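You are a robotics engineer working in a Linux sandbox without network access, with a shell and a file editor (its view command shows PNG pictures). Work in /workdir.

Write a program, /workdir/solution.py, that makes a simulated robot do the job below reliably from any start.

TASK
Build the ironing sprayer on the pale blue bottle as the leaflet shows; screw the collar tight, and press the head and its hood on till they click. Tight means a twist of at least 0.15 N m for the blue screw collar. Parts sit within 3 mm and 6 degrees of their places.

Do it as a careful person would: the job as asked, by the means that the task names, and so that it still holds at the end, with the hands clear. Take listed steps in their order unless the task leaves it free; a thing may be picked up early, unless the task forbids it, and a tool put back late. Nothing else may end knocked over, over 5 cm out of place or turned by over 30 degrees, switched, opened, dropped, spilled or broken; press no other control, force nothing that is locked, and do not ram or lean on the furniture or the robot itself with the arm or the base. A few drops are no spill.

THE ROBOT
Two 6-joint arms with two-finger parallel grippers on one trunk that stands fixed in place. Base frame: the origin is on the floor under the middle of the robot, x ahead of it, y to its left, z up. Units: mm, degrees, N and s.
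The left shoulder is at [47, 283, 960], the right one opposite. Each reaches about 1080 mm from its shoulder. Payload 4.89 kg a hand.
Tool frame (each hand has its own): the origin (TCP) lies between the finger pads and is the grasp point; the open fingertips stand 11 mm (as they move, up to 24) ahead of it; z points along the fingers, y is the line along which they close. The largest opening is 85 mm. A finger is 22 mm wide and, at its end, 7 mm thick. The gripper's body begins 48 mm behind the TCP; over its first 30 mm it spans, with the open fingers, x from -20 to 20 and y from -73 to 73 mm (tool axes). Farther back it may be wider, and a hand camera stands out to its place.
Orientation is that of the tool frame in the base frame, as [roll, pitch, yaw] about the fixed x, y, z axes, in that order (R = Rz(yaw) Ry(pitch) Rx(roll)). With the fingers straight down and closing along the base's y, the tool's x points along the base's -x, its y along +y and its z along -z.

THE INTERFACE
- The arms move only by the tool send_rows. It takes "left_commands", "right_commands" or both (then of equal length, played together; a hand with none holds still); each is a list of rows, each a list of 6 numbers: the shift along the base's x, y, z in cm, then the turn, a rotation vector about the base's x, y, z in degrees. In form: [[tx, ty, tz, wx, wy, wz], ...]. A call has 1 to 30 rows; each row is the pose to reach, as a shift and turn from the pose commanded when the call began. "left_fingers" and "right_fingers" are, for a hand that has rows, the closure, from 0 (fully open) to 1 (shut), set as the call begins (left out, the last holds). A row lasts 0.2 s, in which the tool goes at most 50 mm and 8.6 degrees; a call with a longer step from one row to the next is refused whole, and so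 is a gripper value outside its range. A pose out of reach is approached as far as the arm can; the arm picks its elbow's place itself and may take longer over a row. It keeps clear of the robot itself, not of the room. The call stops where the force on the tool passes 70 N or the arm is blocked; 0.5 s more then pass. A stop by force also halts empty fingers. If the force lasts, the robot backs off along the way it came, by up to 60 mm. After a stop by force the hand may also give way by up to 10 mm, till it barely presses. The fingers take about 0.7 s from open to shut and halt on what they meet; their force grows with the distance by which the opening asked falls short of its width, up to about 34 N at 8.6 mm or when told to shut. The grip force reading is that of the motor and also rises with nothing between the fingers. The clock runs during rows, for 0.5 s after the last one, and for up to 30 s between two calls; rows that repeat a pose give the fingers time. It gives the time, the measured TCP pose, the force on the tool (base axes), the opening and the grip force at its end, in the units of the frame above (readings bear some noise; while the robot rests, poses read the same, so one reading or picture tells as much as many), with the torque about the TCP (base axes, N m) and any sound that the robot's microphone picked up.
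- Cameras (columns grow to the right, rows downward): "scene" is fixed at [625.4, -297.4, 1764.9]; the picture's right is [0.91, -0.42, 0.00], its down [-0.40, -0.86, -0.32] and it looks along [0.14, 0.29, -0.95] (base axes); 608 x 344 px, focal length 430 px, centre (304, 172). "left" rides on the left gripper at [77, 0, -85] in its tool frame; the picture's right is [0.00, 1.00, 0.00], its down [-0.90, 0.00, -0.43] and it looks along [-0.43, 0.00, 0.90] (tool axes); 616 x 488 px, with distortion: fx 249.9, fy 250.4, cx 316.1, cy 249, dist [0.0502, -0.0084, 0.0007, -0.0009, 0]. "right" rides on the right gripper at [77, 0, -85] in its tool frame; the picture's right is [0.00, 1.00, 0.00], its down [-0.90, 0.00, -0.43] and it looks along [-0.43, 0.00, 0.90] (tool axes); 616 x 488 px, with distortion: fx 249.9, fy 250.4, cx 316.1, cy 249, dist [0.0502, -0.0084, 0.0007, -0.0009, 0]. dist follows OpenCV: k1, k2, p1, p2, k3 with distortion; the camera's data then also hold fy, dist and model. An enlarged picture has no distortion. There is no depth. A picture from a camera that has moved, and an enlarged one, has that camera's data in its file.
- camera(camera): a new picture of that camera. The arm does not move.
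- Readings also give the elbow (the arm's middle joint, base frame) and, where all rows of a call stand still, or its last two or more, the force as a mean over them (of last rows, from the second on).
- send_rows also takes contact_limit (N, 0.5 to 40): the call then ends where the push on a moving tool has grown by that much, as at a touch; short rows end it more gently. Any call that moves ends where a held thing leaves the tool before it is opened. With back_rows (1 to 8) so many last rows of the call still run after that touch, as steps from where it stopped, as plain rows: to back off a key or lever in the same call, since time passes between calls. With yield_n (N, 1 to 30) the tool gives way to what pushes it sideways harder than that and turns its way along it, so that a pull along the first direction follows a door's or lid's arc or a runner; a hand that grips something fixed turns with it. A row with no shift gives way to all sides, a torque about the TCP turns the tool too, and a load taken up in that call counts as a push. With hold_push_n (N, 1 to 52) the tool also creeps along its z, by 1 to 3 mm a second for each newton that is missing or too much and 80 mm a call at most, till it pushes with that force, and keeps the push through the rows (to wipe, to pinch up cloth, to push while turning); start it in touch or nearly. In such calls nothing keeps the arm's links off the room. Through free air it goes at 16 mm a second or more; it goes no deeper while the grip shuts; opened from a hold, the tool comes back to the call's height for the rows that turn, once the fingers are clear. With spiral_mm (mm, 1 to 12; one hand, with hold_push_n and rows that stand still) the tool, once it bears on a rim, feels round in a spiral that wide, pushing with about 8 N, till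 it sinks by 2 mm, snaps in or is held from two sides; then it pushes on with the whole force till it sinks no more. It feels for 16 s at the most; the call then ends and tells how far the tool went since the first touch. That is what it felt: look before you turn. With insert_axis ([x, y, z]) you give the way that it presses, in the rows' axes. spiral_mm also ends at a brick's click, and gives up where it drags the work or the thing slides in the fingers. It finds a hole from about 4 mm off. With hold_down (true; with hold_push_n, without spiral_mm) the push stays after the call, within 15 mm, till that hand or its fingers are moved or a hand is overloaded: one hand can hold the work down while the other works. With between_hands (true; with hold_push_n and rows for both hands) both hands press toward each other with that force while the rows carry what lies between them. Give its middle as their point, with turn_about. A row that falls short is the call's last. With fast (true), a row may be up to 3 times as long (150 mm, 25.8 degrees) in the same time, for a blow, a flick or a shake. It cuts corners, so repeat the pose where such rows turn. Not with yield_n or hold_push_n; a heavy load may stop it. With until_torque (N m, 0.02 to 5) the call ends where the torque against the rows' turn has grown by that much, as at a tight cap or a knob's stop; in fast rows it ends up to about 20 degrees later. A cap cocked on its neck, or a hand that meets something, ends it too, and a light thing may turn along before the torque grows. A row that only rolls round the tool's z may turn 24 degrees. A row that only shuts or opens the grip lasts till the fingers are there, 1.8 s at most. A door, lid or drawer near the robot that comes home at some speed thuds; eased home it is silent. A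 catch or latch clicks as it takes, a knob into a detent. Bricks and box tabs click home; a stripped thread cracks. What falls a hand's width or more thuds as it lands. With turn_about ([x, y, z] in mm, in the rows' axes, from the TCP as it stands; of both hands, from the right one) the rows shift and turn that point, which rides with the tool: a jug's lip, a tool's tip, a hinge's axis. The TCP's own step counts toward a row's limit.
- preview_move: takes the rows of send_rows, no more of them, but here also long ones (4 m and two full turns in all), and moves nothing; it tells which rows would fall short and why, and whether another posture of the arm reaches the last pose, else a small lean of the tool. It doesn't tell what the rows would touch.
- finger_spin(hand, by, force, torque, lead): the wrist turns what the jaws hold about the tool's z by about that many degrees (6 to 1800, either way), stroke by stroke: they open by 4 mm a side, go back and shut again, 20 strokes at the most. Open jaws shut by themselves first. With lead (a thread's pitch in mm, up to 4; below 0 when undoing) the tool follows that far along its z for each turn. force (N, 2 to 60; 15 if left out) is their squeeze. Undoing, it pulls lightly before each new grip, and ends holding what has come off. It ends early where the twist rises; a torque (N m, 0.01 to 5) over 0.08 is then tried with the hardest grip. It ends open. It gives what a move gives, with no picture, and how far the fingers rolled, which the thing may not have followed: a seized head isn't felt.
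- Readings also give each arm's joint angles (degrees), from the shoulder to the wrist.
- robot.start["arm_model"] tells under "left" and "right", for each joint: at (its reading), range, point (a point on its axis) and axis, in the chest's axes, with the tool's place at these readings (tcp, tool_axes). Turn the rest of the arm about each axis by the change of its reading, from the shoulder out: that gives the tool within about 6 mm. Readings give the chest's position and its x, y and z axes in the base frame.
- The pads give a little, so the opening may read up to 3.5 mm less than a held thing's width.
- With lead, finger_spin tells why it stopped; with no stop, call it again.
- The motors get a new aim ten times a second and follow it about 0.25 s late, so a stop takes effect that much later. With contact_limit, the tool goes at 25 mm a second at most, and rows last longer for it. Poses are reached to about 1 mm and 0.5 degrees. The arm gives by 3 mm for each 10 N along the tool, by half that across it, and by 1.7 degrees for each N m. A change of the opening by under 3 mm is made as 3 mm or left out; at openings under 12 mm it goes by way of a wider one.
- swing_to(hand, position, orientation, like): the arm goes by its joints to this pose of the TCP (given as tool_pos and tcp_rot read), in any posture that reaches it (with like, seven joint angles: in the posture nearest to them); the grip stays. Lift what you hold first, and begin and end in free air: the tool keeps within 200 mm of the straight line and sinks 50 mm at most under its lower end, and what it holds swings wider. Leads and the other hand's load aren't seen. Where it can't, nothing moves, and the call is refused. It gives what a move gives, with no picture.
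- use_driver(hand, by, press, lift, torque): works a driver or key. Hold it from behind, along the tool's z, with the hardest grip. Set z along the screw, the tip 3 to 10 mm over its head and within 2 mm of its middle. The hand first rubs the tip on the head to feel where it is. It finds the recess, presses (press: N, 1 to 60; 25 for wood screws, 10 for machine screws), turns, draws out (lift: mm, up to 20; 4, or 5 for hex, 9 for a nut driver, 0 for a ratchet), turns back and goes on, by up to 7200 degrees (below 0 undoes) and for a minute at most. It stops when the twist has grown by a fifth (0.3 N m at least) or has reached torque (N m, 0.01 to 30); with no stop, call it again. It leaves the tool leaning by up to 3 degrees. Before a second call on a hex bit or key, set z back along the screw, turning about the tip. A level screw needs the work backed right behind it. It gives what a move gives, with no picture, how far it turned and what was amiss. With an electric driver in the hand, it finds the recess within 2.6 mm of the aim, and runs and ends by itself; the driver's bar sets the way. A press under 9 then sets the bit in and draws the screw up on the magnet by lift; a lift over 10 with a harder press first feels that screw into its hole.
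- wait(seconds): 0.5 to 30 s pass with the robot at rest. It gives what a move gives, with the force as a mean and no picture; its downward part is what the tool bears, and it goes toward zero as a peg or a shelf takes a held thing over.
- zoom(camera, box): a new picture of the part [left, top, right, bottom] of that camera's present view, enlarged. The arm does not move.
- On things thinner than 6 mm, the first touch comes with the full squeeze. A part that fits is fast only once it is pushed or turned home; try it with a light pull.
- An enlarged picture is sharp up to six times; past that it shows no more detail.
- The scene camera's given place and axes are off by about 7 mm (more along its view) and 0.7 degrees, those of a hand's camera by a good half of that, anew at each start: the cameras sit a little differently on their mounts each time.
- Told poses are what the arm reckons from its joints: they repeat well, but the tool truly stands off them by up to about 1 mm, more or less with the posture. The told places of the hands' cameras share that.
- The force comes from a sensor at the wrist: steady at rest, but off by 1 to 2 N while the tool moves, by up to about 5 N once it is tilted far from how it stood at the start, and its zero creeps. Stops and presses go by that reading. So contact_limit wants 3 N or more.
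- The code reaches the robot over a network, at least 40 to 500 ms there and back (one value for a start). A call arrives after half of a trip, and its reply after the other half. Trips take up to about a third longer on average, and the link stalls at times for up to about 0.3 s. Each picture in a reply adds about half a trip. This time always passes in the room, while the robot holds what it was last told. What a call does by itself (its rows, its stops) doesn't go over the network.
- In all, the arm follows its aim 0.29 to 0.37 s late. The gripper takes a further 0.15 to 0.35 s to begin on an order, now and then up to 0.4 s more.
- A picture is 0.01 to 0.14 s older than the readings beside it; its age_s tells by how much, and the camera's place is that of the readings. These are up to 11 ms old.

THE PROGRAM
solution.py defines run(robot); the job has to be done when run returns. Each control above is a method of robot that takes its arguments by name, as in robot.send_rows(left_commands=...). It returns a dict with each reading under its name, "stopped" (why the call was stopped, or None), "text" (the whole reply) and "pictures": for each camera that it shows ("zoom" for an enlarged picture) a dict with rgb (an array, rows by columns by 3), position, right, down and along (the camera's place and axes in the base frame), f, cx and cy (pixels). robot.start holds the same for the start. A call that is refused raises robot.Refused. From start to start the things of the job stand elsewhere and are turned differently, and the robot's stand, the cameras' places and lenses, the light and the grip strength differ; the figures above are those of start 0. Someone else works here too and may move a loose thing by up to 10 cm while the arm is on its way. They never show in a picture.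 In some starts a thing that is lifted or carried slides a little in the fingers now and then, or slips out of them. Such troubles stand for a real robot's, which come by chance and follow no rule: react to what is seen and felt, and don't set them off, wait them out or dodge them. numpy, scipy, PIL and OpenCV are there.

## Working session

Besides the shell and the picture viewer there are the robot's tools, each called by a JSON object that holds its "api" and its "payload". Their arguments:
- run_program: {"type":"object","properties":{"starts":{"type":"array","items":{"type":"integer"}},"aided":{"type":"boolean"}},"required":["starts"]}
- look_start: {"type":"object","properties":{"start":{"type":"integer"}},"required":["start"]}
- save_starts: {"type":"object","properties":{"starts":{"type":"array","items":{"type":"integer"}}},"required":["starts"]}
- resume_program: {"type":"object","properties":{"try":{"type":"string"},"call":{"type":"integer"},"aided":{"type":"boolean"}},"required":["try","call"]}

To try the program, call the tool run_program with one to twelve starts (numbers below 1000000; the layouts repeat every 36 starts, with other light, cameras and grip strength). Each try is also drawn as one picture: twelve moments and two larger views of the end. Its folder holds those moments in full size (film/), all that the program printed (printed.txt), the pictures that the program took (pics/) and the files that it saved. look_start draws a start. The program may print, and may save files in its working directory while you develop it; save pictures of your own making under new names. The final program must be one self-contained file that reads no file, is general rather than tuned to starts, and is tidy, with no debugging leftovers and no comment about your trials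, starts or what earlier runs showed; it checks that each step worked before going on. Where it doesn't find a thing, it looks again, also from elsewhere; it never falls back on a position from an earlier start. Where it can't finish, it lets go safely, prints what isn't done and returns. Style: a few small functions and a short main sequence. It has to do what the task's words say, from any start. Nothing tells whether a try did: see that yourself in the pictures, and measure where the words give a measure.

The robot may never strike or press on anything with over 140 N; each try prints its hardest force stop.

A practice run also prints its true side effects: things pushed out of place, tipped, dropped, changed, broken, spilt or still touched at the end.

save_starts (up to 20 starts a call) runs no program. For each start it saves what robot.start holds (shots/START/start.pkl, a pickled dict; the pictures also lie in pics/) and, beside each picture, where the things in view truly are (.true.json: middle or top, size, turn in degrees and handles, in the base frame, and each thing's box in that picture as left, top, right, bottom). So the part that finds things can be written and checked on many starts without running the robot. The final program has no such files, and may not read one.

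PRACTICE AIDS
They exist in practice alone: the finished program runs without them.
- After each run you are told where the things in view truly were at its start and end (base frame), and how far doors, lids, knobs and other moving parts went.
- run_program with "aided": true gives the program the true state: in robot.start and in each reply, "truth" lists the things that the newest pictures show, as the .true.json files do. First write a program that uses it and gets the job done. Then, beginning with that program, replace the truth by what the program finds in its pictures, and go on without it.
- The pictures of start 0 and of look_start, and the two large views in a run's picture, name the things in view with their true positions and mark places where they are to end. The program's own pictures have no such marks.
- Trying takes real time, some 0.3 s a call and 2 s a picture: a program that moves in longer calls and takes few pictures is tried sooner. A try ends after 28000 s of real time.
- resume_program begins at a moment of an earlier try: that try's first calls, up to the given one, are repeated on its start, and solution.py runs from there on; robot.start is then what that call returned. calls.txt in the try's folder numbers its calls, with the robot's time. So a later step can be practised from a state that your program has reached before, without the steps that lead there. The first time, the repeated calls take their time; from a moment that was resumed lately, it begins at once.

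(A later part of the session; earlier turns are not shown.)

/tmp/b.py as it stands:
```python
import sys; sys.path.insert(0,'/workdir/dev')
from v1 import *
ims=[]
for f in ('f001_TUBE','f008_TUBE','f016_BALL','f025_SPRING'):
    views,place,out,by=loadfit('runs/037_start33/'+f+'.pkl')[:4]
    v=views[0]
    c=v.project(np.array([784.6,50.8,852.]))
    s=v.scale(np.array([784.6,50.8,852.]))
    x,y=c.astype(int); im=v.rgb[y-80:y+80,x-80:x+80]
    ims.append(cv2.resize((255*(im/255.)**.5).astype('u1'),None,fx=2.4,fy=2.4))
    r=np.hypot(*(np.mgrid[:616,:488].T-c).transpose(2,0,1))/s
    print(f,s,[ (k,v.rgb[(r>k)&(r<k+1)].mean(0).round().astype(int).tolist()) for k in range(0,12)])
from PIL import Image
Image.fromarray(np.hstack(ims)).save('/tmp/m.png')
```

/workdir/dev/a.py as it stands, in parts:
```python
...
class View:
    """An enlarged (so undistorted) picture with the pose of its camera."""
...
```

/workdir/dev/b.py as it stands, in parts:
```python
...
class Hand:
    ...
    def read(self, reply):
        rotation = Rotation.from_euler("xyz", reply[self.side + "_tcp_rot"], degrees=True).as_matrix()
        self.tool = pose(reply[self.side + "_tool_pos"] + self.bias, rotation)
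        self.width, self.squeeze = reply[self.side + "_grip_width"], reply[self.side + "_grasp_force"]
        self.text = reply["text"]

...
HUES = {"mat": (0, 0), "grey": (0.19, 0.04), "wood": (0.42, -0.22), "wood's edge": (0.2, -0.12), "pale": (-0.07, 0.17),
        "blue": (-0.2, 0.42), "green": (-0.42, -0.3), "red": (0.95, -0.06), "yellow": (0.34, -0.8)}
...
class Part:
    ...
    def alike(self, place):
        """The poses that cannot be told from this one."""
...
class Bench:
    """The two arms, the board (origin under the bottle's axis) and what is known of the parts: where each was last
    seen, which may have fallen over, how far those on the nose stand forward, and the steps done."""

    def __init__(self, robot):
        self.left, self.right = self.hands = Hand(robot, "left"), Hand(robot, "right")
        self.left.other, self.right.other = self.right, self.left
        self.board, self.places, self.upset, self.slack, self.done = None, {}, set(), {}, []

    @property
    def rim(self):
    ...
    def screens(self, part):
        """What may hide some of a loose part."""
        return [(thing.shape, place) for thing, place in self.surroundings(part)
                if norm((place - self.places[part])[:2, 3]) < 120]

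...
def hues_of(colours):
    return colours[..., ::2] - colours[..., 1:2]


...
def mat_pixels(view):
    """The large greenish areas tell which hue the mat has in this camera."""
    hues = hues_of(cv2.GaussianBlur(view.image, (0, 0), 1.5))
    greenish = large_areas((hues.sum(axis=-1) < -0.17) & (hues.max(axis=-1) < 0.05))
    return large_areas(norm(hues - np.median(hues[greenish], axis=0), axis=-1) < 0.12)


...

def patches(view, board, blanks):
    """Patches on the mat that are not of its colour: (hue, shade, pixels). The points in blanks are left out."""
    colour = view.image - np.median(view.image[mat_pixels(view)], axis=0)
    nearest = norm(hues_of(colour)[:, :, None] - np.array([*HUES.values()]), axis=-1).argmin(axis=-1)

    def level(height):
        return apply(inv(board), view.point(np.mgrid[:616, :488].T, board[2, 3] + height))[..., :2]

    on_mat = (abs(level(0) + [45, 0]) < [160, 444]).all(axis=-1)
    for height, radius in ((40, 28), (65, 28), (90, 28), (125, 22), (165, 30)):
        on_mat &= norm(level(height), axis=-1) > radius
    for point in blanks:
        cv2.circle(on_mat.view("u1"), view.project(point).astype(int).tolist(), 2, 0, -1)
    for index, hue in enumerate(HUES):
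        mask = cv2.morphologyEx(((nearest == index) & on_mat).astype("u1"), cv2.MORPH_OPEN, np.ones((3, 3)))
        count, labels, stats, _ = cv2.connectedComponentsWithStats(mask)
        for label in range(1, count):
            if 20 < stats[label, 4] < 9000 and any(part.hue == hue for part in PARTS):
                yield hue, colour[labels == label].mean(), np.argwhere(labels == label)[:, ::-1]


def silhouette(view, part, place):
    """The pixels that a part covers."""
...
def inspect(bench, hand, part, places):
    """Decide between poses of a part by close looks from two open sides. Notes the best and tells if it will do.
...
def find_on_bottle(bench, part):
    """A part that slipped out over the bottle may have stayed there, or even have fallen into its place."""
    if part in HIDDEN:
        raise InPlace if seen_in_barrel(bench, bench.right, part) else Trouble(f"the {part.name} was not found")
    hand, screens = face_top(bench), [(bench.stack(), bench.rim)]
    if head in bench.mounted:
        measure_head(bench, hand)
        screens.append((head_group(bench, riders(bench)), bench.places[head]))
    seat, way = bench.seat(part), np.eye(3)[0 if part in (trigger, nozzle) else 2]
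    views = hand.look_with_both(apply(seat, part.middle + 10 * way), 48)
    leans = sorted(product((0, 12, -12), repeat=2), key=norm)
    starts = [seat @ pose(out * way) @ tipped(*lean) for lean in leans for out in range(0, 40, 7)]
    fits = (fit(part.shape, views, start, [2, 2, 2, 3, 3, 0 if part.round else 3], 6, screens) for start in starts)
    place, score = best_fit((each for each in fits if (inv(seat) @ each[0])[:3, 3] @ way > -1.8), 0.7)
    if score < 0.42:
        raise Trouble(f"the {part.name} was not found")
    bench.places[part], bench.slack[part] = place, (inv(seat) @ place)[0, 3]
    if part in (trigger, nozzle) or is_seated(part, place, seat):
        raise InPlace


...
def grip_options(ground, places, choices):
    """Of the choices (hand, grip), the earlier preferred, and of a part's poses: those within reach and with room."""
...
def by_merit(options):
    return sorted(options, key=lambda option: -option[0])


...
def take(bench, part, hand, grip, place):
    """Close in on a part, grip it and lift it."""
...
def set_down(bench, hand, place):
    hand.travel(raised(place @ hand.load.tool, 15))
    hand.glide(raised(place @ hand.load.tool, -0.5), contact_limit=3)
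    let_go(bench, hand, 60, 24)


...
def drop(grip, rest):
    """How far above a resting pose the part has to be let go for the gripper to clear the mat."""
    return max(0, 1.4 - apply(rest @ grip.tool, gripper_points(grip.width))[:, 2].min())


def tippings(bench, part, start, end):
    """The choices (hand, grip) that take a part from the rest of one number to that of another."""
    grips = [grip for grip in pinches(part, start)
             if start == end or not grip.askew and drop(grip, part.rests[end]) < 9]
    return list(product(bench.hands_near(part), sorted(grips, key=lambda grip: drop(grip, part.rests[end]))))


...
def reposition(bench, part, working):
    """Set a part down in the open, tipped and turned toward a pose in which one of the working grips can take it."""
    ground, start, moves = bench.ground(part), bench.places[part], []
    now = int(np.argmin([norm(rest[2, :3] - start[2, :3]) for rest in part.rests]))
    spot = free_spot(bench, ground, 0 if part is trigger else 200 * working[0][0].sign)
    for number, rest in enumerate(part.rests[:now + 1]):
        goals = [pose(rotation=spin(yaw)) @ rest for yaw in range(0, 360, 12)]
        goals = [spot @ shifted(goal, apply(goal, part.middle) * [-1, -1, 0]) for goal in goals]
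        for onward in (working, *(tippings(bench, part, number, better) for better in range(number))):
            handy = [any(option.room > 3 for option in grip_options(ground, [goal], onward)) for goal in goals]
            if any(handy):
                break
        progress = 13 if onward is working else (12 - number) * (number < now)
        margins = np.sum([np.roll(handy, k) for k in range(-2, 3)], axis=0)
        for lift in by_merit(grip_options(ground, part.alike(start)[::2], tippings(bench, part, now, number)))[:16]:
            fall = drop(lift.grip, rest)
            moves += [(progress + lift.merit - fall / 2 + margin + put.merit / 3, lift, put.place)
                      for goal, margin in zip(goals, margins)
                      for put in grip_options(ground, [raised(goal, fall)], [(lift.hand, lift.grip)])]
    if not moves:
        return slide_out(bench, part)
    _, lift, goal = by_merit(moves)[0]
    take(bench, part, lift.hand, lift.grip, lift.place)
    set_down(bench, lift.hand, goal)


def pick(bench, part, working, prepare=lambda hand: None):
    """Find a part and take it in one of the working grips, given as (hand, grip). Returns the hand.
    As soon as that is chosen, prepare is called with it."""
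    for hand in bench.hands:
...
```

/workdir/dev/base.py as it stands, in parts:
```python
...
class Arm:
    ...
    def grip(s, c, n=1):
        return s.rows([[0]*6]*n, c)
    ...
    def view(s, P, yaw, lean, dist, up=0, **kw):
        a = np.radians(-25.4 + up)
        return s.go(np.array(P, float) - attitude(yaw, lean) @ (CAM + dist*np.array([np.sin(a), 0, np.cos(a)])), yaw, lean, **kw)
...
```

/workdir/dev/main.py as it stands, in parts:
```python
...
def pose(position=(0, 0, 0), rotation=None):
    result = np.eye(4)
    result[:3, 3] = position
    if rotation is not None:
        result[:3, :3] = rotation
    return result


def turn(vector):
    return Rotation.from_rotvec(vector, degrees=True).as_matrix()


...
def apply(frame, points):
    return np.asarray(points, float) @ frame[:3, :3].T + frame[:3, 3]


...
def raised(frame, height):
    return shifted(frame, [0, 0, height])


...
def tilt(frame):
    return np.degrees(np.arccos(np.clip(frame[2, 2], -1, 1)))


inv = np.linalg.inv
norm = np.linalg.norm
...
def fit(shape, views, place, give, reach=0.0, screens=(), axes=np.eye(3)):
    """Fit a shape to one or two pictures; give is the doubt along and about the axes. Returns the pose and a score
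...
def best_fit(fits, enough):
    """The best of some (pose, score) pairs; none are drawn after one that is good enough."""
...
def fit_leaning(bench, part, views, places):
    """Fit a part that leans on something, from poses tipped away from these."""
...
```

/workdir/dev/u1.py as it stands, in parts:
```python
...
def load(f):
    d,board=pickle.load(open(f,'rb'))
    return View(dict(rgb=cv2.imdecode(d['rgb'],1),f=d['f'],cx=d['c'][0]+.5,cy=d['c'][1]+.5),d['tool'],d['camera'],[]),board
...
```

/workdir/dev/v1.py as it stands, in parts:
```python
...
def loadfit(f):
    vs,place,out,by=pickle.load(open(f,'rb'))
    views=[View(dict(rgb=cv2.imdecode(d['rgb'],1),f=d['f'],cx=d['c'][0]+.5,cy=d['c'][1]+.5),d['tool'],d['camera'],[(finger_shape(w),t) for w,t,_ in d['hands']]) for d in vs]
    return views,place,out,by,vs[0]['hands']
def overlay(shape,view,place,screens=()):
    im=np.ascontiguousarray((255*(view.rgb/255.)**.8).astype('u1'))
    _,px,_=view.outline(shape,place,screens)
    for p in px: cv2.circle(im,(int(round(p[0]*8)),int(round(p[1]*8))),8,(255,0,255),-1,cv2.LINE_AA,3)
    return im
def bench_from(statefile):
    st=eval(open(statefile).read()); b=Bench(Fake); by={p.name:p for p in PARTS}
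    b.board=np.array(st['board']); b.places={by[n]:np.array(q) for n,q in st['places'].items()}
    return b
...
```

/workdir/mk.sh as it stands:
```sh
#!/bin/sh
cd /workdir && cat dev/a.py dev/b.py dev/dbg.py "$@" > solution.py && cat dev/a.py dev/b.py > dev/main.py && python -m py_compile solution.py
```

View /tmp/m.png

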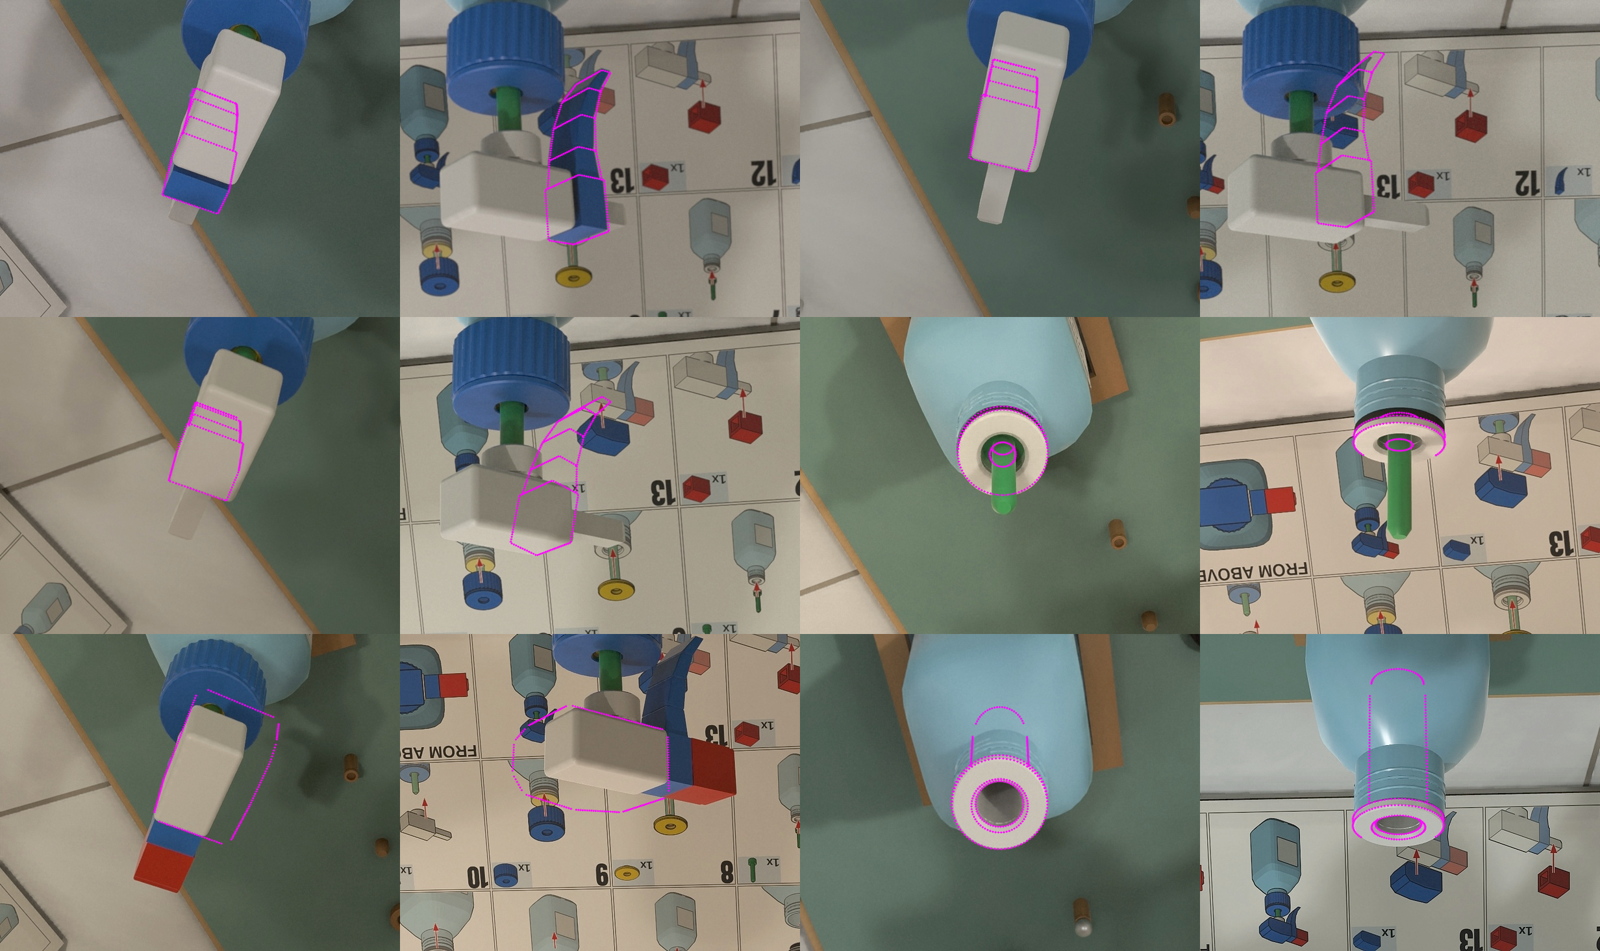

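```bash
cd /workdir; python - <<'E'
s=open('dev/b.py').read()
def rep(a,b):
    global s
    assert s.count(a)==1,(s.count(a),a)
    s=s.replace(a,b)
rep('''def patches(view, board, blanks):
    """Patches on the mat that are not of its colour: (hue, shade, pixels). The points in blanks are left out."""
    colour = view.image - np.median(view.image[mat_pixels(view)], axis=0)
    nearest = norm(hues_of(colour)[:, :, None] - np.array([*HUES.values()]), axis=-1).argmin(axis=-1)
''','''def against_mat(view):
    """For each pixel: the name of its hue, and its shade, both taken against the mat."""
    colour = view.image - np.median(view.image[mat_pixels(view)], axis=0)
    nearest = norm(hues_of(colour)[:, :, None] - np.array([*HUES.values()]), axis=-1).argmin(axis=-1)
    return np.array([*HUES])[nearest], colour.mean(axis=-1)


def patches(view, board, blanks):
    """Patches on the mat that are not of its colour: (hue, shade, pixels). The points in blanks are left out."""
    hues, shades = against_mat(view)
''')
rep('''    for index, hue in enumerate(HUES):
        mask = cv2.morphologyEx(((nearest == index) & on_mat).astype("u1"), cv2.MORPH_OPEN, np.ones((3, 3)))
''','''    for hue in HUES:
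        mask = cv2.morphologyEx(((hues == hue) & on_mat).astype("u1"), cv2.MORPH_OPEN, np.ones((3, 3)))
''')
rep("yield hue, colour[labels == label].mean(), np.argwhere","yield hue, shades[labels == label].mean(), np.argwhere")
rep('''    leans = sorted(product((0, 12, -12), repeat=2), key=norm)
''','''    hues, _ = against_mat(views[0])

    def is_likely(place):
        columns, rows = np.clip(silhouette(views[0], part, place), 0, [615, 487]).T
        return (inv(seat) @ place)[:3, 3] @ way > -1.8 and np.mean(hues[rows, columns] == part.hue) > 0.1

    leans = sorted(product((0, 12, -12), repeat=2), key=norm)
''')
rep("best_fit((each for each in fits if (inv(seat) @ each[0])[:3, 3] @ way > -1.8), 0.7)","best_fit((each for each in fits if is_likely(each[0])), 0.7)")
rep('''    seen, which may have fallen over, how far those on the nose stand forward, and the steps done."""''',
'''    seen, which may have fallen over, the pinches that failed, how far those on the nose stand forward, and the steps
    done."""''')
rep('''        self.board, self.places, self.upset, self.slack, self.done = None, {}, set(), {}, []
''','''        self.board, self.places, self.upset, self.misses, self.slack, self.done = None, {}, set(), Counter(), {}, []
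''')
rep('''        for lift in by_merit(grip_options(ground, part.alike(start)[::2], tippings(bench, part, now, number)))[:16]:
            fall = drop(lift.grip, rest)
''','''        lifts = [lift._replace(merit=lift.merit - 4 * bench.misses[part, lift.grip.width])
                 for lift in grip_options(ground, part.alike(start)[::2], tippings(bench, part, now, number))]
        for lift in by_merit(lifts)[:16]:
            fall = drop(lift.grip, rest)
''')
rep('''    take(bench, part, lift.hand, lift.grip, lift.place)
    set_down(bench, lift.hand, goal)
''','''    try:
        take(bench, part, lift.hand, lift.grip, lift.place)
        set_down(bench, lift.hand, goal)
    except Trouble:
        bench.misses[part, lift.grip.width] += 1
        raise
''')
open('dev/b.py','w').write(s)
E
./mk.sh; cat > dev/h2.py <<'E'
from v1 import *
import itertools
ims=[]
for f in sorted(glob.glob('runs/060_start203/f01*inspect.pkl'))[:3]:
    views,places,out,name,_=loadfit(f)
    b=bench_from(sorted(glob.glob('runs/060_start203/state*'))[2]); part=tube; b.places[part]=places[0]
    def refit(place): return fit(part.shape, views, place, [3, 3, 2, 6, 6, 6], 6, b.screens(part))
    def tipped_off(place, vector):
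        place = pose(apply(place, part.middle), turn(vector) @ place[:3, :3]) @ pose(-part.middle)
        return raised(place, b.board[2, 3] - apply(place, part.cloud)[:, 2].min())
    res=[]
    for angle in (-25,25,-40,40):
        for place in [out,*places[:2]]:
            for axis in place[:3,:2].T:
                if abs(axis[2])<.5:
                    p,s=refit(refit(tipped_off(place,angle*axis))[0]); res.append((round(s,2),angle,p)); 
    print(f,[(s,a) for s,a,p in res]); p=max(res,key=lambda e:e[0])[2]; print(apply(p,part.middle),tilt(p))
    ims.append(np.hstack([overlay(part.shape,v,p) for v in views]))
Image.fromarray(np.vstack(ims)).resize((800,317*len(ims))).save('/tmp/m.png')
E
python dev/h2.py
```

```text
runs/060_start203/f010_inspect.pkl [(0.35, -25), (0.34, -25), (0.23, 25), (0.23, 25), (0.36, -40), (0.36, -40), (0.19, 40), (0.16, 40)]
[718.73 307.43 788.53] 47.59885353964769
runs/060_start203/f012_inspect.pkl [(0.49, -25), (0.31, -25), (0.25, 25), (0.17, 25), (0.36, -40), (0.4, -40), (0.16, 40), (0.24, 40)]
[724.64 300.99 785.15] 63.29298070851883
runs/060_start203/f014_inspect.pkl [(0.15, -25), (0.4, -25), (0.16, 25), (0.2, 25), (0.13, -40), (0.45, -40), (0.14, 40), (0.14, 40)]
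[723.81 307.08 784.65] 47.55337666047132
```

View /tmp/m.png

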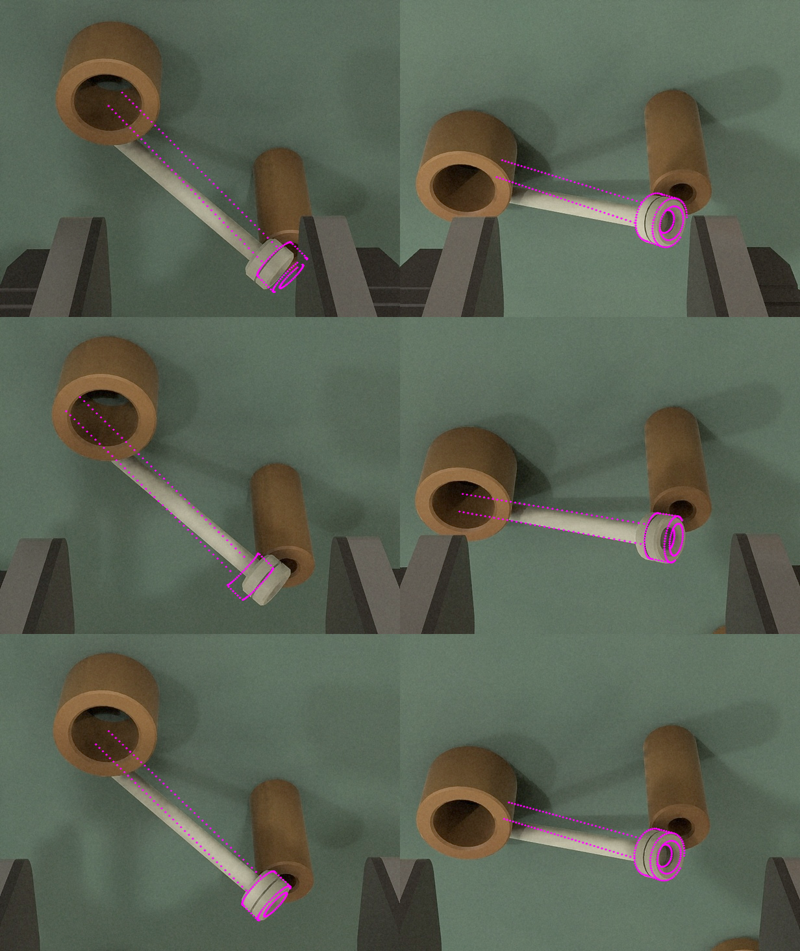

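```bash
cd /workdir; cat > dev/h2.py <<'E'
from v1 import *
import itertools
ims=[]
for f in sorted(glob.glob('runs/060_start203/f01*inspect.pkl'))[:5]:
    views,places,out,name,_=loadfit(f)
    if name!='dip tube': continue
    b=bench_from(sorted(glob.glob('runs/060_start203/state*'))[2]); part=tube; b.places[part]=places[0]
    t=time.time()
    p,s=fit_leaning(b,part,views,[out,*places[:2]]); print(f,round(s,2),apply(p,part.middle),tilt(p),time.time()-t)
    for k in range(2):
        if s>0.65: break
        p,s=fit_leaning(b,part,views,[p]); print('   ',round(s,2),apply(p,part.middle),tilt(p),time.time()-t)
    ims.append(np.hstack([overlay(part.shape,v,p) for v in views]))
Image.fromarray(np.vstack(ims)).resize((800,317*len(ims))).save('/tmp/m.png')
E
python dev/h2.py
```

```text
runs/060_start203/f010_inspect.pkl 0.39 [723.82 307.78 774.11] 97.55842675968124 6.10910439491272
    0.42 [724.74 308.02 778.32] 72.76724395097439 8.852083444595337
    0.53 [724.11 300.43 785.29] 59.43291304869091 11.542099237442017
runs/060_start203/f012_inspect.pkl 0.49 [724.64 300.99 785.15] 63.29298070851883 5.847630977630615
    0.39 [730.06 302.36 777.18] 76.02076739635147 9.02133297920227
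    0.48 [724.18 300.83 785.23] 63.7608003443852 11.746514558792114
runs/060_start203/f014_inspect.pkl 0.4 [723.8  308.57 782.52] 62.39338366958941 5.187155723571777
    0.61 [725.22 305.98 786.31] 51.12877764419589 8.184249639511108
    0.33 [722.71 307.75 783.4 ] 62.86002423375568 11.219695091247559
```

```bash
cd /workdir; ./mk.sh; python dev/dry.py 4 | grep -v 'bottle [1689]\|reach [45]'; python - <<'E'
import sys; sys.path.insert(0,'dev')
from v1 import *
import importlib.util
# same sightings as before the change?
old={}; exec(open('dev/a_v7.py').read()+open('dev/b_v7.py').read(),old)
for f in sorted(glob.glob('runs/060_start203/survey0[1-3].pkl')):
    d,board=pickle.load(open(f,'rb'))
    v=View(dict(rgb=cv2.imdecode(d['rgb'],1),f=d['f'],cx=d['c'][0]+.5,cy=d['c'][1]+.5),d['tool'],d['camera'],[])
    a=[(h,round(float(s),3),len(p)) for h,s,p in patches(v,board,[])]; b=[(h,round(float(s),3),len(p)) for h,s,p in old['patches'](v,board,[])]
    print(a==b,len(a))
E
cat dev/a.py dev/b.py > solution.py; cp solution.py dev/final2.py; cp dev/a.py dev/a_v8.py; cp dev/b.py dev/b_v8.py; awk 'length>120' solution.py; python -m pyflakes solution.py 2>&1 | head
```

```text
[]
4 [885. 100.] tri:R2r8 hoo:Rpr8 calls 350 15s
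True 9
True 9
True 9
python3.13: No module named pyflakes
```

{"api": "run_program", "payload": {"starts": [156,157,158,159,160,161,162,163,164,165,166,167], "aided": false}}

```text
start 156: the program ran to its end; ended at 1268 s after 634 calls; force stops 0; side effects: none; picture: runs/061_start156/film.png
truly, at the start (base frame, mm): black neck seal middle [765.0, 260.0, 774.0], turned -90.0 degrees; white pump barrel middle [730.0, 200.0, 788.0], turned 1.0 degrees; long dip tube middle [765.0, 390.0, 802.0], turned -90.0 degrees; steel return spring middle [831.0, 212.0, 774.0], turned 132.0 degrees; green pump piston middle [787.0, 114.0, 785.0], turned -145.0 degrees; yellow guide bush middle [765.0, 40.0, 774.0], turned -90.0 degrees; blue trigger middle [875.0, 31.0, 806.0], turned -90.0 degrees; red spray nozzle middle [875.0, -55.0, 784.0], turned -90.0 degrees; blue screw collar middle [747.0, -9.0, 773.0], turned 159.0 degrees; white spray head middle [765.0, -109.0, 789.0], turned -90.0 degrees; blue head hood middle [836.0, -190.0, 773.0], turned -154.0 degrees
truly, at the end (base frame, mm): black neck seal middle [886.0, 150.0, 885.0], turned -62.0 degrees; white pump barrel middle [886.0, 150.0, 867.0], turned 11.0 degrees; long dip tube middle [885.0, 150.0, 813.0], turned -113.0 degrees; green pump piston middle [886.0, 151.0, 900.0], turned -115.0 degrees; yellow guide bush middle [886.0, 150.0, 892.0], turned -95.0 degrees; blue trigger middle [886.0, 177.0, 912.0], turned -92.0 degrees; red spray nozzle middle [887.0, 186.0, 932.0], turned -91.0 degrees; blue screw collar middle [885.0, 150.0, 888.0], turned 151.0 degrees; white spray head middle [886.0, 162.0, 927.0], turned -92.0 degrees; blue head hood middle [886.0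, 146.0, 934.0], turned -92.0 degrees
truly, parts that move: top left built-in cupboard drawer slides from 0 (shut) to 353 (open) mm: 0 at the start, 0 to 0 on the way, 0 at the end; left built-in cupboard door turns from 0 (shut) to 108 (open) degrees: 0 at the start, 0 to 0 on the way, 0 at the end; right built-in cupboard door turns from 0 (shut) to 108 (open) degrees: 0 at the start, 0 to 0 on the way, 0 at the end
The sprayer is built.

start 157: the program ran to its end; ended at 1283 s after 654 calls; force stops 0; side effects: none; picture: runs/061_start157/film.png
truly, at the start (base frame, mm): black neck seal middle [715.0, 260.0, 774.0], turned -90.0 degrees; white pump barrel middle [672.0, 204.0, 788.0], turned 68.0 degrees; long dip tube middle [715.0, 390.0, 802.0], turned -90.0 degrees; steel valve ball middle [820.0, 270.0, 782.0], turned -90.0 degrees; steel return spring middle [847.0, 297.0, 774.0], turned -54.0 degrees; green pump piston middle [768.0, 280.0, 785.0], turned 178.0 degrees; yellow guide bush middle [715.0, 40.0, 774.0], turned -90.0 degrees; blue trigger middle [825.0, 31.0, 806.0], turned -90.0 degrees; red spray nozzle middle [825.0, -55.0, 784.0], turned -90.0 degrees; blue screw collar middle [768.0, -40.0, 773.0], turned 156.0 degrees; white spray head middle [715.0, -109.0, 789.0], turned -90.0 degrees; blue head hood middle [763.0, -153.0, 773.0], turned 108.0 degrees; pale blue sprayer bottle middle [835.0, 150.0, 824.0], turned -90.0 degrees; sprayer work board middle [790.0, 150.0, 794.0], turned -90.0 degrees
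truly, at the end (base frame, mm): black neck seal middle [835.0, 150.0, 885.0], turned -60.0 degrees; white pump barrel middle [835.0, 150.0, 867.0], turned 79.0 degrees; long dip tube middle [835.0, 149.0, 813.0], turned -99.0 degrees; steel valve ball middle [835.0, 149.0, 854.0], turned -23.0 degrees; steel return spring middle [835.0, 149.0, 865.0], turned -58.0 degrees; green pump piston middle [835.0, 150.0, 900.0], turned -158.0 degrees; yellow guide bush middle [835.0, 150.0, 892.0], turned -96.0 degrees; blue trigger middle [837.0, 177.0, 911.0], turned -92.0 degrees; red spray nozzle middle [837.0, 187.0, 930.0], turned -92.0 degrees; blue screw collar middle [835.0, 149.0, 888.0], turned 147.0 degrees; white spray head middle [836.0, 162.0, 927.0], turned -92.0 degrees; blue head hood middle [835.0, 147.0, 934.0], turned -92.0 degrees
truly, parts that move: top left built-in cupboard drawer slides from 0 (shut) to 353 (open) mm: 0 at the start, 0 to 0 on the way, 0 at the end; left built-in cupboard door turns from 0 (shut) to 108 (open) degrees: 0 at the start, 0 to 0 on the way, 0 at the end
The sprayer is built.

start 158: the program ran to its end; ended at 1226 s after 642 calls; force stops 0; side effects: none; picture: runs/061_start158/film.png
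truly, at the start (base frame, mm): black neck seal middle [765.0, 110.0, 774.0], turned -90.0 degrees; white pump barrel middle [767.0, -57.0, 788.0], turned -131.0 degrees; long dip tube middle [765.0, 240.0, 802.0], turned -90.0 degrees; steel valve ball middle [870.0, 120.0, 782.0], turned -90.0 degrees; steel return spring middle [829.0, 91.0, 774.0], turned -149.0 degrees; green pump piston middle [870.0, 250.0, 785.0], turned -90.0 degrees; yellow guide bush middle [765.0, -110.0, 774.0], turned -90.0 degrees; blue trigger middle [875.0, -119.0, 806.0], turned -90.0 degrees; red spray nozzle middle [875.0, -205.0, 784.0], turned -90.0 degrees; blue screw collar middle [853.0, -361.0, 773.0], turned -150.0 degrees; white spray head middle [765.0, -259.0, 789.0], turned -90.0 degrees; blue head hood middle [805.0, -179.0, 773.0], turned 12.0 degrees; pale blue sprayer bottle middle [885.0, 0.0, 824.0], turned -90.0 degrees; sprayer work board middle [840.0, 0.0, 794.0], turned -90.0 degrees
truly, at the end (base frame, mm): black neck seal middle [885.0, 0.0, 885.0], turned -84.0 degrees; white pump barrel middle [885.0, 0.0, 867.0], turned -133.0 degrees; long dip tube middle [885.0, 0.0, 813.0], turned -105.0 degrees; steel valve ball middle [885.0, 0.0, 854.0], turned -57.0 degrees; steel return spring middle [885.0, 0.0, 865.0], turned -135.0 degrees; green pump piston middle [885.0, 1.0, 900.0], turned -97.0 degrees; yellow guide bush middle [885.0, 0.0, 892.0], turned -101.0 degrees; blue trigger middle [886.0, 27.0, 911.0], turned -91.0 degrees; red spray nozzle middle [885.0, 37.0, 931.0], turned -91.0 degrees; blue screw collar middle [885.0, 0.0, 888.0], turned -144.0 degrees; white spray head middle [885.0, 12.0, 927.0], turned -91.0 degrees; blue head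 hood middle [885.0, -3.0, 934.0], turned -91.0 degrees
truly, parts that move: top left built-in cupboard drawer slides from 0 (shut) to 353 (open) mm: 0 at the start, 0 to 0 on the way, 0 at the end; left built-in cupboard door turns from 0 (shut) to 108 (open) degrees: 0 at the start, 0 to 0 on the way, 0 at the end
The sprayer is built.

start 159: the program ran to its end; ended at 1351 s after 640 calls; force stops 0; side effects: none; picture: runs/061_start159/film.png
truly, at the start (base frame, mm): black neck seal middle [765.0, 110.0, 774.0], turned -90.0 degrees; white pump barrel middle [745.0, 10.0, 788.0], turned 96.0 degrees; long dip tube middle [765.0, 240.0, 802.0], turned -90.0 degrees; steel return spring middle [787.0, 66.0, 774.0], turned 153.0 degrees; green pump piston middle [857.0, 51.0, 785.0], turned -135.0 degrees; yellow guide bush middle [765.0, -110.0, 774.0], turned -90.0 degrees; blue trigger middle [875.0, -119.0, 806.0], turned -90.0 degrees; red spray nozzle middle [875.0, -205.0, 784.0], turned -90.0 degrees; blue screw collar middle [869.0, -348.0, 773.0], turned -134.0 degrees; white spray head middle [765.0, -259.0, 789.0], turned -90.0 degrees; blue head hood middle [780.0, -166.0, 773.0], turned 26.0 degrees
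truly, at the end (base frame, mm): black neck seal middle [885.0, 1.0, 885.0], turned -87.0 degrees; white pump barrel middle [885.0, 1.0, 867.0], turned 93.0 degrees; long dip tube middle [885.0, 1.0, 813.0], turned -96.0 degrees; steel return spring middle [885.0, 1.0, 865.0], turned 138.0 degrees; green pump piston middle [885.0, 1.0, 900.0], turned -95.0 degrees; yellow guide bush middle [885.0, 1.0, 892.0], turned -94.0 degrees; blue trigger middle [885.0, 27.0, 911.0], turned -90.0 degrees; red spray nozzle middle [885.0, 38.0, 931.0], turned -90.0 degrees; blue screw collar middle [885.0, 0.0, 888.0], turned -128.0 degrees; white spray head middle [885.0, 13.0, 927.0], turned -90.0 degrees; blue head hood middle [885.0, -2.0, 934.0], turned -90.0 degrees
truly, parts that move: top left built-in cupboard drawer slides from 0 (shut) to 353 (open) mm: 0 at the start, 0 to 0 on the way, 0 at the end; left built-in cupboard door turns from 0 (shut) to 108 (open) degrees: 0 at the start, 0 to 0 on the way, 0 at the end
The sprayer is built.

start 160: the program ran to its end; ended at 1322 s after 697 calls; force stops 0; side effects: none; picture: runs/061_start160/film.png
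truly, at the start (base frame, mm): black neck seal middle [765.0, 110.0, 774.0], turned -90.0 degrees; white pump barrel middle [679.0, -53.0, 788.0], turned -114.0 degrees; long dip tube middle [765.0, 240.0, 802.0], turned -90.0 degrees; steel valve ball middle [870.0, 120.0, 782.0], turned -90.0 degrees; steel return spring middle [807.0, 76.0, 774.0], turned -96.0 degrees; green pump piston middle [838.0, 80.0, 785.0], turned -104.0 degrees; yellow guide bush middle [765.0, -110.0, 774.0], turned -90.0 degrees; blue trigger middle [875.0, -119.0, 806.0], turned -90.0 degrees; red spray nozzle middle [875.0, -205.0, 784.0], turned -90.0 degrees; blue screw collar middle [750.0, -168.0, 773.0], turned 149.0 degrees; white spray head middle [765.0, -259.0, 789.0], turned -90.0 degrees; blue head hood middle [880.0, -326.0, 773.0], turned -119.0 degrees
truly, at the end (base frame, mm): black neck seal middle [885.0, 1.0, 885.0], turned 137.0 degrees; white pump barrel middle [885.0, 1.0, 867.0], turned -102.0 degrees; long dip tube middle [884.0, 0.0, 813.0], turned -117.0 degrees; steel return spring middle [884.0, 1.0, 865.0], turned -102.0 degrees; green pump piston middle [885.0, 1.0, 900.0], turned -105.0 degrees; yellow guide bush middle [885.0, 1.0, 892.0], turned -102.0 degrees; blue trigger middle [885.0, 27.0, 911.0], turned -91.0 degrees; red spray nozzle middle [885.0, 37.0, 931.0], turned -91.0 degrees; blue screw collar middle [885.0, 0.0, 888.0], turned 97.0 degrees; white spray head middle [885.0, 12.0, 927.0], turned -91.0 degrees; blue head hood middle [885.0, -3.0, 934.0], turned -91.0 degrees
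truly, parts that move: top left built-in cupboard drawer slides from 0 (shut) to 353 (open) mm: 0 at the start, 0 to 0 on the way, 0 at the end; left built-in cupboard door turns from 0 (shut) to 108 (open) degrees: 0 at the start, 0 to 0 on the way, 0 at the end
Trouble: stopped in row 5 (left hand): the held thing left the tool; the commanded pose is now the measured one
The sprayer is built.

start 161: the program ran to its end; ended at 1485 s after 673 calls; force stops 0; side effects: none; picture: runs/061_start161/film.png
truly, at the start (base frame, mm): black neck seal middle [815.0, 160.0, 774.0], turned -90.0 degrees; white pump barrel middle [773.0, 16.0, 788.0], turned 120.0 degrees; long dip tube middle [815.0, 290.0, 802.0], turned -90.0 degrees; steel return spring middle [846.0, 116.0, 774.0], turned 74.0 degrees; green pump piston middle [878.0, 55.0, 785.0], turned -167.0 degrees; yellow guide bush middle [815.0, -60.0, 774.0], turned -90.0 degrees; blue trigger middle [925.0, -69.0, 806.0], turned -90.0 degrees; red spray nozzle middle [925.0, -155.0, 784.0], turned -90.0 degrees; blue screw collar middle [791.0, -116.0, 773.0], turned -78.0 degrees; white spray head middle [815.0, -209.0, 789.0], turned -90.0 degrees; blue head hood middle [956.0, -303.0, 773.0], turned -31.0 degrees
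truly, at the end (base frame, mm): black neck seal middle [935.0, 51.0, 885.0], turned -91.0 degrees; long dip tube middle [935.0, 51.0, 813.0], turned -108.0 degrees; steel return spring middle [935.0, 51.0, 865.0], turned 97.0 degrees; green pump piston middle [935.0, 51.0, 900.0], turned -167.0 degrees; yellow guide bush middle [935.0, 51.0, 892.0], turned -103.0 degrees; blue trigger middle [936.0, 77.0, 912.0], turned -91.0 degrees; red spray nozzle middle [936.0, 87.0, 931.0], turned -91.0 degrees; blue screw collar middle [935.0, 50.0, 888.0], turned -90.0 degrees; white spray head middle [936.0, 62.0, 927.0], turned -91.0 degrees; blue head hood middle [935.0, 47.0, 934.0], turned -91.0 degrees
truly, parts that move: top left built-in cupboard drawer slides from 0 (shut) to 353 (open) mm: 0 at the start, 0 to 0 on the way, 0 at the end; left built-in cupboard door turns from 0 (shut) to 108 (open) degrees: 0 at the start, 0 to 0 on the way, 0 at the end; right built-in cupboard door turns from 0 (shut) to 108 (open) degrees: 0 at the start, 0 to 0 on the way, 0 at the end
Trouble: stopped in row 6 (right hand): the held thing left the tool; the commanded pose is now the measured one
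The sprayer is built.

start 162: the program ran to its end; ended at 1343 s after 644 calls; force stops 0; side effects: none; picture: runs/061_start162/film.png
truly, at the start (base frame, mm): black neck seal middle [765.0, 210.0, 774.0], turned -90.0 degrees; white pump barrel middle [765.0, 275.0, 788.0], turned -90.0 degrees; long dip tube middle [765.0, 340.0, 802.0], turned -90.0 degrees; steel valve ball middle [870.0, 220.0, 782.0], turned -90.0 degrees; steel return spring middle [831.0, 34.0, 774.0], turned 37.0 degrees; green pump piston middle [803.0, 39.0, 785.0], turned -2.0 degrees; yellow guide bush middle [765.0, -10.0, 774.0], turned -90.0 degrees; blue trigger middle [875.0, -19.0, 806.0], turned -90.0 degrees; red spray nozzle middle [875.0, -105.0, 784.0], turned -90.0 degrees; blue screw collar middle [791.0, -247.0, 773.0], turned -47.0 degrees; white spray head middle [765.0, -159.0, 789.0], turned -90.0 degrees; blue head hood middle [756.0, -90.0, 773.0], turned -175.0 degrees; pale blue sprayer bottle middle [885.0, 100.0, 824.0], turned -90.0 degrees
truly, at the end (base frame, mm): black neck seal middle [886.0, 100.0, 885.0], turned 89.0 degrees; white pump barrel middle [886.0, 100.0, 867.0], turned -27.0 degrees; long dip tube middle [885.0, 100.0, 813.0], turned -83.0 degrees; steel return spring middle [885.0, 100.0, 865.0], turned -29.0 degrees; green pump piston middle [886.0, 101.0, 900.0], turned 34.0 degrees; yellow guide bush middle [886.0, 100.0, 892.0], turned -95.0 degrees; blue trigger middle [887.0, 126.0, 911.0], turned -91.0 degrees; red spray nozzle middle [887.0, 137.0, 931.0], turned -91.0 degrees; blue screw collar middle [885.0, 100.0, 888.0], turned -45.0 degrees; white spray head middle [886.0, 112.0, 927.0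], turned -91.0 degrees; blue head hood middle [885.0, 97.0, 934.0], turned -91.0 degrees
truly, parts that move: top left built-in cupboard drawer slides from 0 (shut) to 353 (open) mm: 0 at the start, 0 to 0 on the way, 0 at the end; left built-in cupboard door turns from 0 (shut) to 108 (open) degrees: 0 at the start, 0 to 0 on the way, 0 at the end; right built-in cupboard door turns from 0 (shut) to 108 (open) degrees: 0 at the start, 0 to 0 on the way, 0 at the end
The sprayer is built.

start 163: the program ran to its end; ended at 1240 s after 627 calls; force stops 0; side effects: none; picture: runs/061_start163/film.png
truly, at the start (base frame, mm): black neck seal middle [665.0, 210.0, 774.0], turned -90.0 degrees; white pump barrel middle [615.0, 233.0, 788.0], turned -28.0 degrees; long dip tube middle [665.0, 340.0, 802.0], turned -90.0 degrees; steel return spring middle [821.0, 173.0, 774.0], turned -75.0 degrees; green pump piston middle [814.0, 49.0, 785.0], turned -105.0 degrees; yellow guide bush middle [665.0, -10.0, 774.0], turned -90.0 degrees; blue trigger middle [775.0, -19.0, 806.0], turned -90.0 degrees; red spray nozzle middle [775.0, -105.0, 784.0], turned -90.0 degrees; blue screw collar middle [721.0, -136.0, 773.0], turned 124.0 degrees; white spray head middle [665.0, -159.0, 789.0], turned -90.0 degrees; blue head hood middle [642.0, -74.0, 773.0], turned 39.0 degrees
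truly, at the end (base frame, mm): black neck seal middle [785.0, 101.0, 885.0], turned 32.0 degrees; white pump barrel middle [785.0, 101.0, 867.0], turned -27.0 degrees; long dip tube middle [785.0, 101.0, 813.0], turned -106.0 degrees; steel return spring middle [785.0, 101.0, 865.0], turned -30.0 degrees; green pump piston middle [785.0, 101.0, 900.0], turned -149.0 degrees; yellow guide bush middle [785.0, 101.0, 892.0], turned -100.0 degrees; blue trigger middle [785.0, 127.0, 911.0], turned -91.0 degrees; red spray nozzle middle [785.0, 138.0, 930.0], turned -91.0 degrees; blue screw collar middle [785.0, 100.0, 888.0], turned 113.0 degrees; white spray head middle [785.0, 113.0, 926.0], turned -91.0 degrees; blue head hood middle [785.0, 98.0, 934.0], turned -91.0 degrees
truly, parts that move: top left built-in cupboard drawer slides from 0 (shut) to 353 (open) mm: 0 at the start, 0 to 0 on the way, 0 at the end; left built-in cupboard door turns from 0 (shut) to 108 (open) degrees: 0 at the start, 0 to 0 on the way, 0 at the end
The sprayer is built.

start 164: the program ran to its end; ended at 1358 s after 627 calls; force stops 0; side effects: none; picture: runs/061_start164/film.png
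truly, at the start (base frame, mm): black neck seal middle [715.0, 260.0, 774.0], turned -90.0 degrees; white pump barrel middle [663.0, 138.0, 788.0], turned -144.0 degrees; long dip tube middle [715.0, 390.0, 802.0], turned -90.0 degrees; steel valve ball middle [820.0, 270.0, 782.0], turned -90.0 degrees; steel return spring middle [757.0, 224.0, 774.0], turned 43.0 degrees; green pump piston middle [761.0, 272.0, 785.0], turned 96.0 degrees; yellow guide bush middle [715.0, 40.0, 774.0], turned -90.0 degrees; blue trigger middle [825.0, 31.0, 806.0], turned -90.0 degrees; red spray nozzle middle [825.0, -55.0, 784.0], turned -90.0 degrees; blue screw collar middle [739.0, -178.0, 773.0], turned -79.0 degrees; white spray head middle [715.0, -109.0, 789.0], turned -90.0 degrees; blue head hood middle [797.0, -179.0, 773.0], turned -138.0 degrees; pale blue sprayer bottle middle [835.0, 150.0, 824.0], turned -90.0 degrees; sprayer work board middle [790.0, 150.0, 794.0], turned -90.0 degrees
truly, at the end (base frame, mm): black neck seal middle [834.0, 151.0, 885.0], turned -90.0 degrees; white pump barrel middle [835.0, 151.0, 867.0], turned -126.0 degrees; long dip tube middle [835.0, 150.0, 813.0], turned -81.0 degrees; steel return spring middle [835.0, 151.0, 865.0], turned 90.0 degrees; green pump piston middle [835.0, 151.0, 900.0], turned 121.0 degrees; yellow guide bush middle [835.0, 151.0, 892.0], turned -94.0 degrees; blue trigger middle [835.0, 177.0, 911.0], turned -91.0 degrees; red spray nozzle middle [835.0, 187.0, 931.0], turned -91.0 degrees; blue screw collar middle [835.0, 150.0, 888.0], turned 151.0 degrees; white spray head middle [835.0, 162.0, 927.0], turned -91.0 degrees; blue head hood middle [835.0, 147.0, 934.0], turned -91.0 degrees
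truly, parts that move: top left built-in cupboard drawer slides from 0 (shut) to 353 (open) mm: 0 at the start, 0 to 0 on the way, 0 at the end; left built-in cupboard door turns from 0 (shut) to 108 (open) degrees: 0 at the start, 0 to 0 on the way, 0 at the end
The sprayer is built.

start 165: the program ran to its end; ended at 1083 s after 594 calls; force stops 0; side effects: none; picture: runs/061_start165/film.png
truly, at the start (base frame, mm): black neck seal middle [715.0, 110.0, 774.0], turned -90.0 degrees; white pump barrel middle [658.0, 96.0, 788.0], turned 104.0 degrees; long dip tube middle [715.0, 240.0, 802.0], turned -90.0 degrees; steel return spring middle [855.0, 57.0, 774.0], turned 19.0 degrees; green pump piston middle [855.0, 133.0, 785.0], turned 167.0 degrees; yellow guide bush middle [715.0, -110.0, 774.0], turned -90.0 degrees; blue trigger middle [825.0, -119.0, 806.0], turned -90.0 degrees; red spray nozzle middle [825.0, -205.0, 784.0], turned -90.0 degrees; blue screw collar middle [817.0, -335.0, 773.0], turned 1.0 degrees; white spray head middle [715.0, -259.0, 789.0], turned -90.0 degrees; blue head hood middle [797.0, -281.0, 773.0], turned -113.0 degrees
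truly, at the end (base frame, mm): black neck seal middle [835.0, 0.0, 885.0], turned -18.0 degrees; white pump barrel middle [835.0, 0.0, 867.0], turned 99.0 degrees; long dip tube middle [836.0, 0.0, 813.0], turned -102.0 degrees; steel return spring middle [836.0, 0.0, 865.0], turned 92.0 degrees; green pump piston middle [836.0, 1.0, 900.0], turned 164.0 degrees; yellow guide bush middle [836.0, 0.0, 892.0], turned -103.0 degrees; blue trigger middle [836.0, 27.0, 911.0], turned -91.0 degrees; red spray nozzle middle [836.0, 37.0, 930.0], turned -91.0 degrees; blue screw collar middle [835.0, 0.0, 888.0], turned -57.0 degrees; white spray head middle [835.0, 13.0, 927.0], turned -91.0 degrees; blue head hood middle [835.0, -3.0, 934.0], turned -91.0 degrees
truly, parts that move: top left built-in cupboard drawer slides from 0 (shut) to 353 (open) mm: 0 at the start, 0 to 0 on the way, 0 at the end; left built-in cupboard door turns from 0 (shut) to 108 (open) degrees: 0 at the start, 0 to 0 on the way, 0 at the end
The sprayer is built.

start 166: the program ran to its end; ended at 1166 s after 646 calls; force stops 0; side effects: none; picture: runs/061_start166/film.png
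truly, at the start (base frame, mm): black neck seal middle [665.0, 260.0, 774.0], turned -90.0 degrees; white pump barrel middle [619.0, 191.0, 788.0], turned 112.0 degrees; long dip tube middle [665.0, 390.0, 802.0], turned -90.0 degrees; steel valve ball middle [770.0, 270.0, 782.0], turned -90.0 degrees; steel return spring middle [725.0, 81.0, 774.0], turned -97.0 degrees; green pump piston middle [811.0, 297.0, 785.0], turned -154.0 degrees; yellow guide bush middle [665.0, 40.0, 774.0], turned -90.0 degrees; blue trigger middle [775.0, 31.0, 806.0], turned -90.0 degrees; red spray nozzle middle [775.0, -55.0, 784.0], turned -90.0 degrees; blue screw collar middle [714.0, -14.0, 773.0], turned 22.0 degrees; white spray head middle [665.0, -109.0, 789.0], turned -90.0 degrees; blue head hood middle [724.0, -137.0, 773.0], turned -164.0 degrees; pale blue sprayer bottle middle [785.0, 150.0, 824.0], turned -90.0 degrees; sprayer work board middle [740.0, 150.0, 794.0], turned -90.0 degrees
truly, at the end (base frame, mm): black neck seal middle [785.0, 151.0, 885.0], turned -94.0 degrees; white pump barrel middle [784.0, 150.0, 867.0], turned 111.0 degrees; long dip tube middle [784.0, 150.0, 813.0], turned -103.0 degrees; steel return spring middle [784.0, 150.0, 865.0], turned -97.0 degrees; green pump piston middle [785.0, 151.0, 900.0], turned -161.0 degrees; yellow guide bush middle [785.0, 151.0, 892.0], turned -92.0 degrees; blue trigger middle [785.0, 177.0, 911.0], turned -91.0 degrees; red spray nozzle middle [785.0, 187.0, 931.0], turned -91.0 degrees; blue screw collar middle [785.0, 150.0, 888.0], turned 10.0 degrees; white spray head middle [785.0, 162.0, 927.0], turned -91.0 degrees; blue head hood middle [784.0, 147.0, 934.0], turned -91.0 degrees
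truly, parts that move: top left built-in cupboard drawer slides from 0 (shut) to 353 (open) mm: 0 at the start, 0 to 0 on the way, 0 at the end; left built-in cupboard door turns from 0 (shut) to 108 (open) degrees: 0 at the start, 0 to 0 on the way, 0 at the end
The sprayer is built.

start 167: the program ran to its end; ended at 1178 s after 624 calls; force stops 0; side effects: none; picture: runs/061_start167/film.png
truly, at the start (base frame, mm): black neck seal middle [715.0, 210.0, 774.0], turned -90.0 degrees; white pump barrel middle [647.0, 165.0, 788.0], turned -23.0 degrees; long dip tube middle [715.0, 340.0, 802.0], turned -90.0 degrees; steel valve ball middle [820.0, 220.0, 782.0], turned -90.0 degrees; steel return spring middle [855.0, 225.0, 774.0], turned 12.0 degrees; green pump piston middle [769.0, 101.0, 785.0], turned -34.0 degrees; yellow guide bush middle [715.0, -10.0, 774.0], turned -90.0 degrees; blue trigger middle [825.0, -19.0, 806.0], turned -90.0 degrees; red spray nozzle middle [825.0, -105.0, 784.0], turned -90.0 degrees; blue screw collar middle [764.0, -259.0, 773.0], turned -60.0 degrees; white spray head middle [715.0, -159.0, 789.0], turned -90.0 degrees; blue head hood middle [801.0, -185.0, 773.0], turned 158.0 degrees; pale blue sprayer bottle middle [835.0, 100.0, 824.0], turned -90.0 degrees; sprayer work board middle [790.0, 100.0, 794.0], turned -90.0 degrees
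truly, at the end (base frame, mm): black neck seal middle [835.0, 101.0, 885.0], turned -73.0 degrees; white pump barrel middle [835.0, 100.0, 867.0], turned -13.0 degrees; long dip tube middle [836.0, 101.0, 813.0], turned -98.0 degrees; steel return spring middle [835.0, 100.0, 865.0], turned 7.0 degrees; green pump piston middle [835.0, 101.0, 900.0], turned -28.0 degrees; yellow guide bush middle [835.0, 101.0, 892.0], turned -100.0 degrees; blue trigger middle [836.0, 126.0, 911.0], turned -91.0 degrees; red spray nozzle middle [836.0, 136.0, 931.0], turned -91.0 degrees; blue screw collar middle [835.0, 100.0, 888.0], turned -61.0 degrees; white spray head middle [835.0, 112.0, 927.0], turned -91.0 degrees; blue head hood middle [835.0, 96.0, 934.0], turned -91.0 degrees
truly, parts that move: top left built-in cupboard drawer slides from 0 (shut) to 353 (open) mm: 0 at the start, 0 to 0 on the way, 0 at the end; left built-in cupboard door turns from 0 (shut) to 108 (open) degrees: 0 at the start, 0 to 0 on the way, 0 at the end; right built-in cupboard door turns from 0 (shut) to 108 (open) degrees: 0 at the start, 0 to 0 on the way, 0 at the end
The sprayer is built.
```

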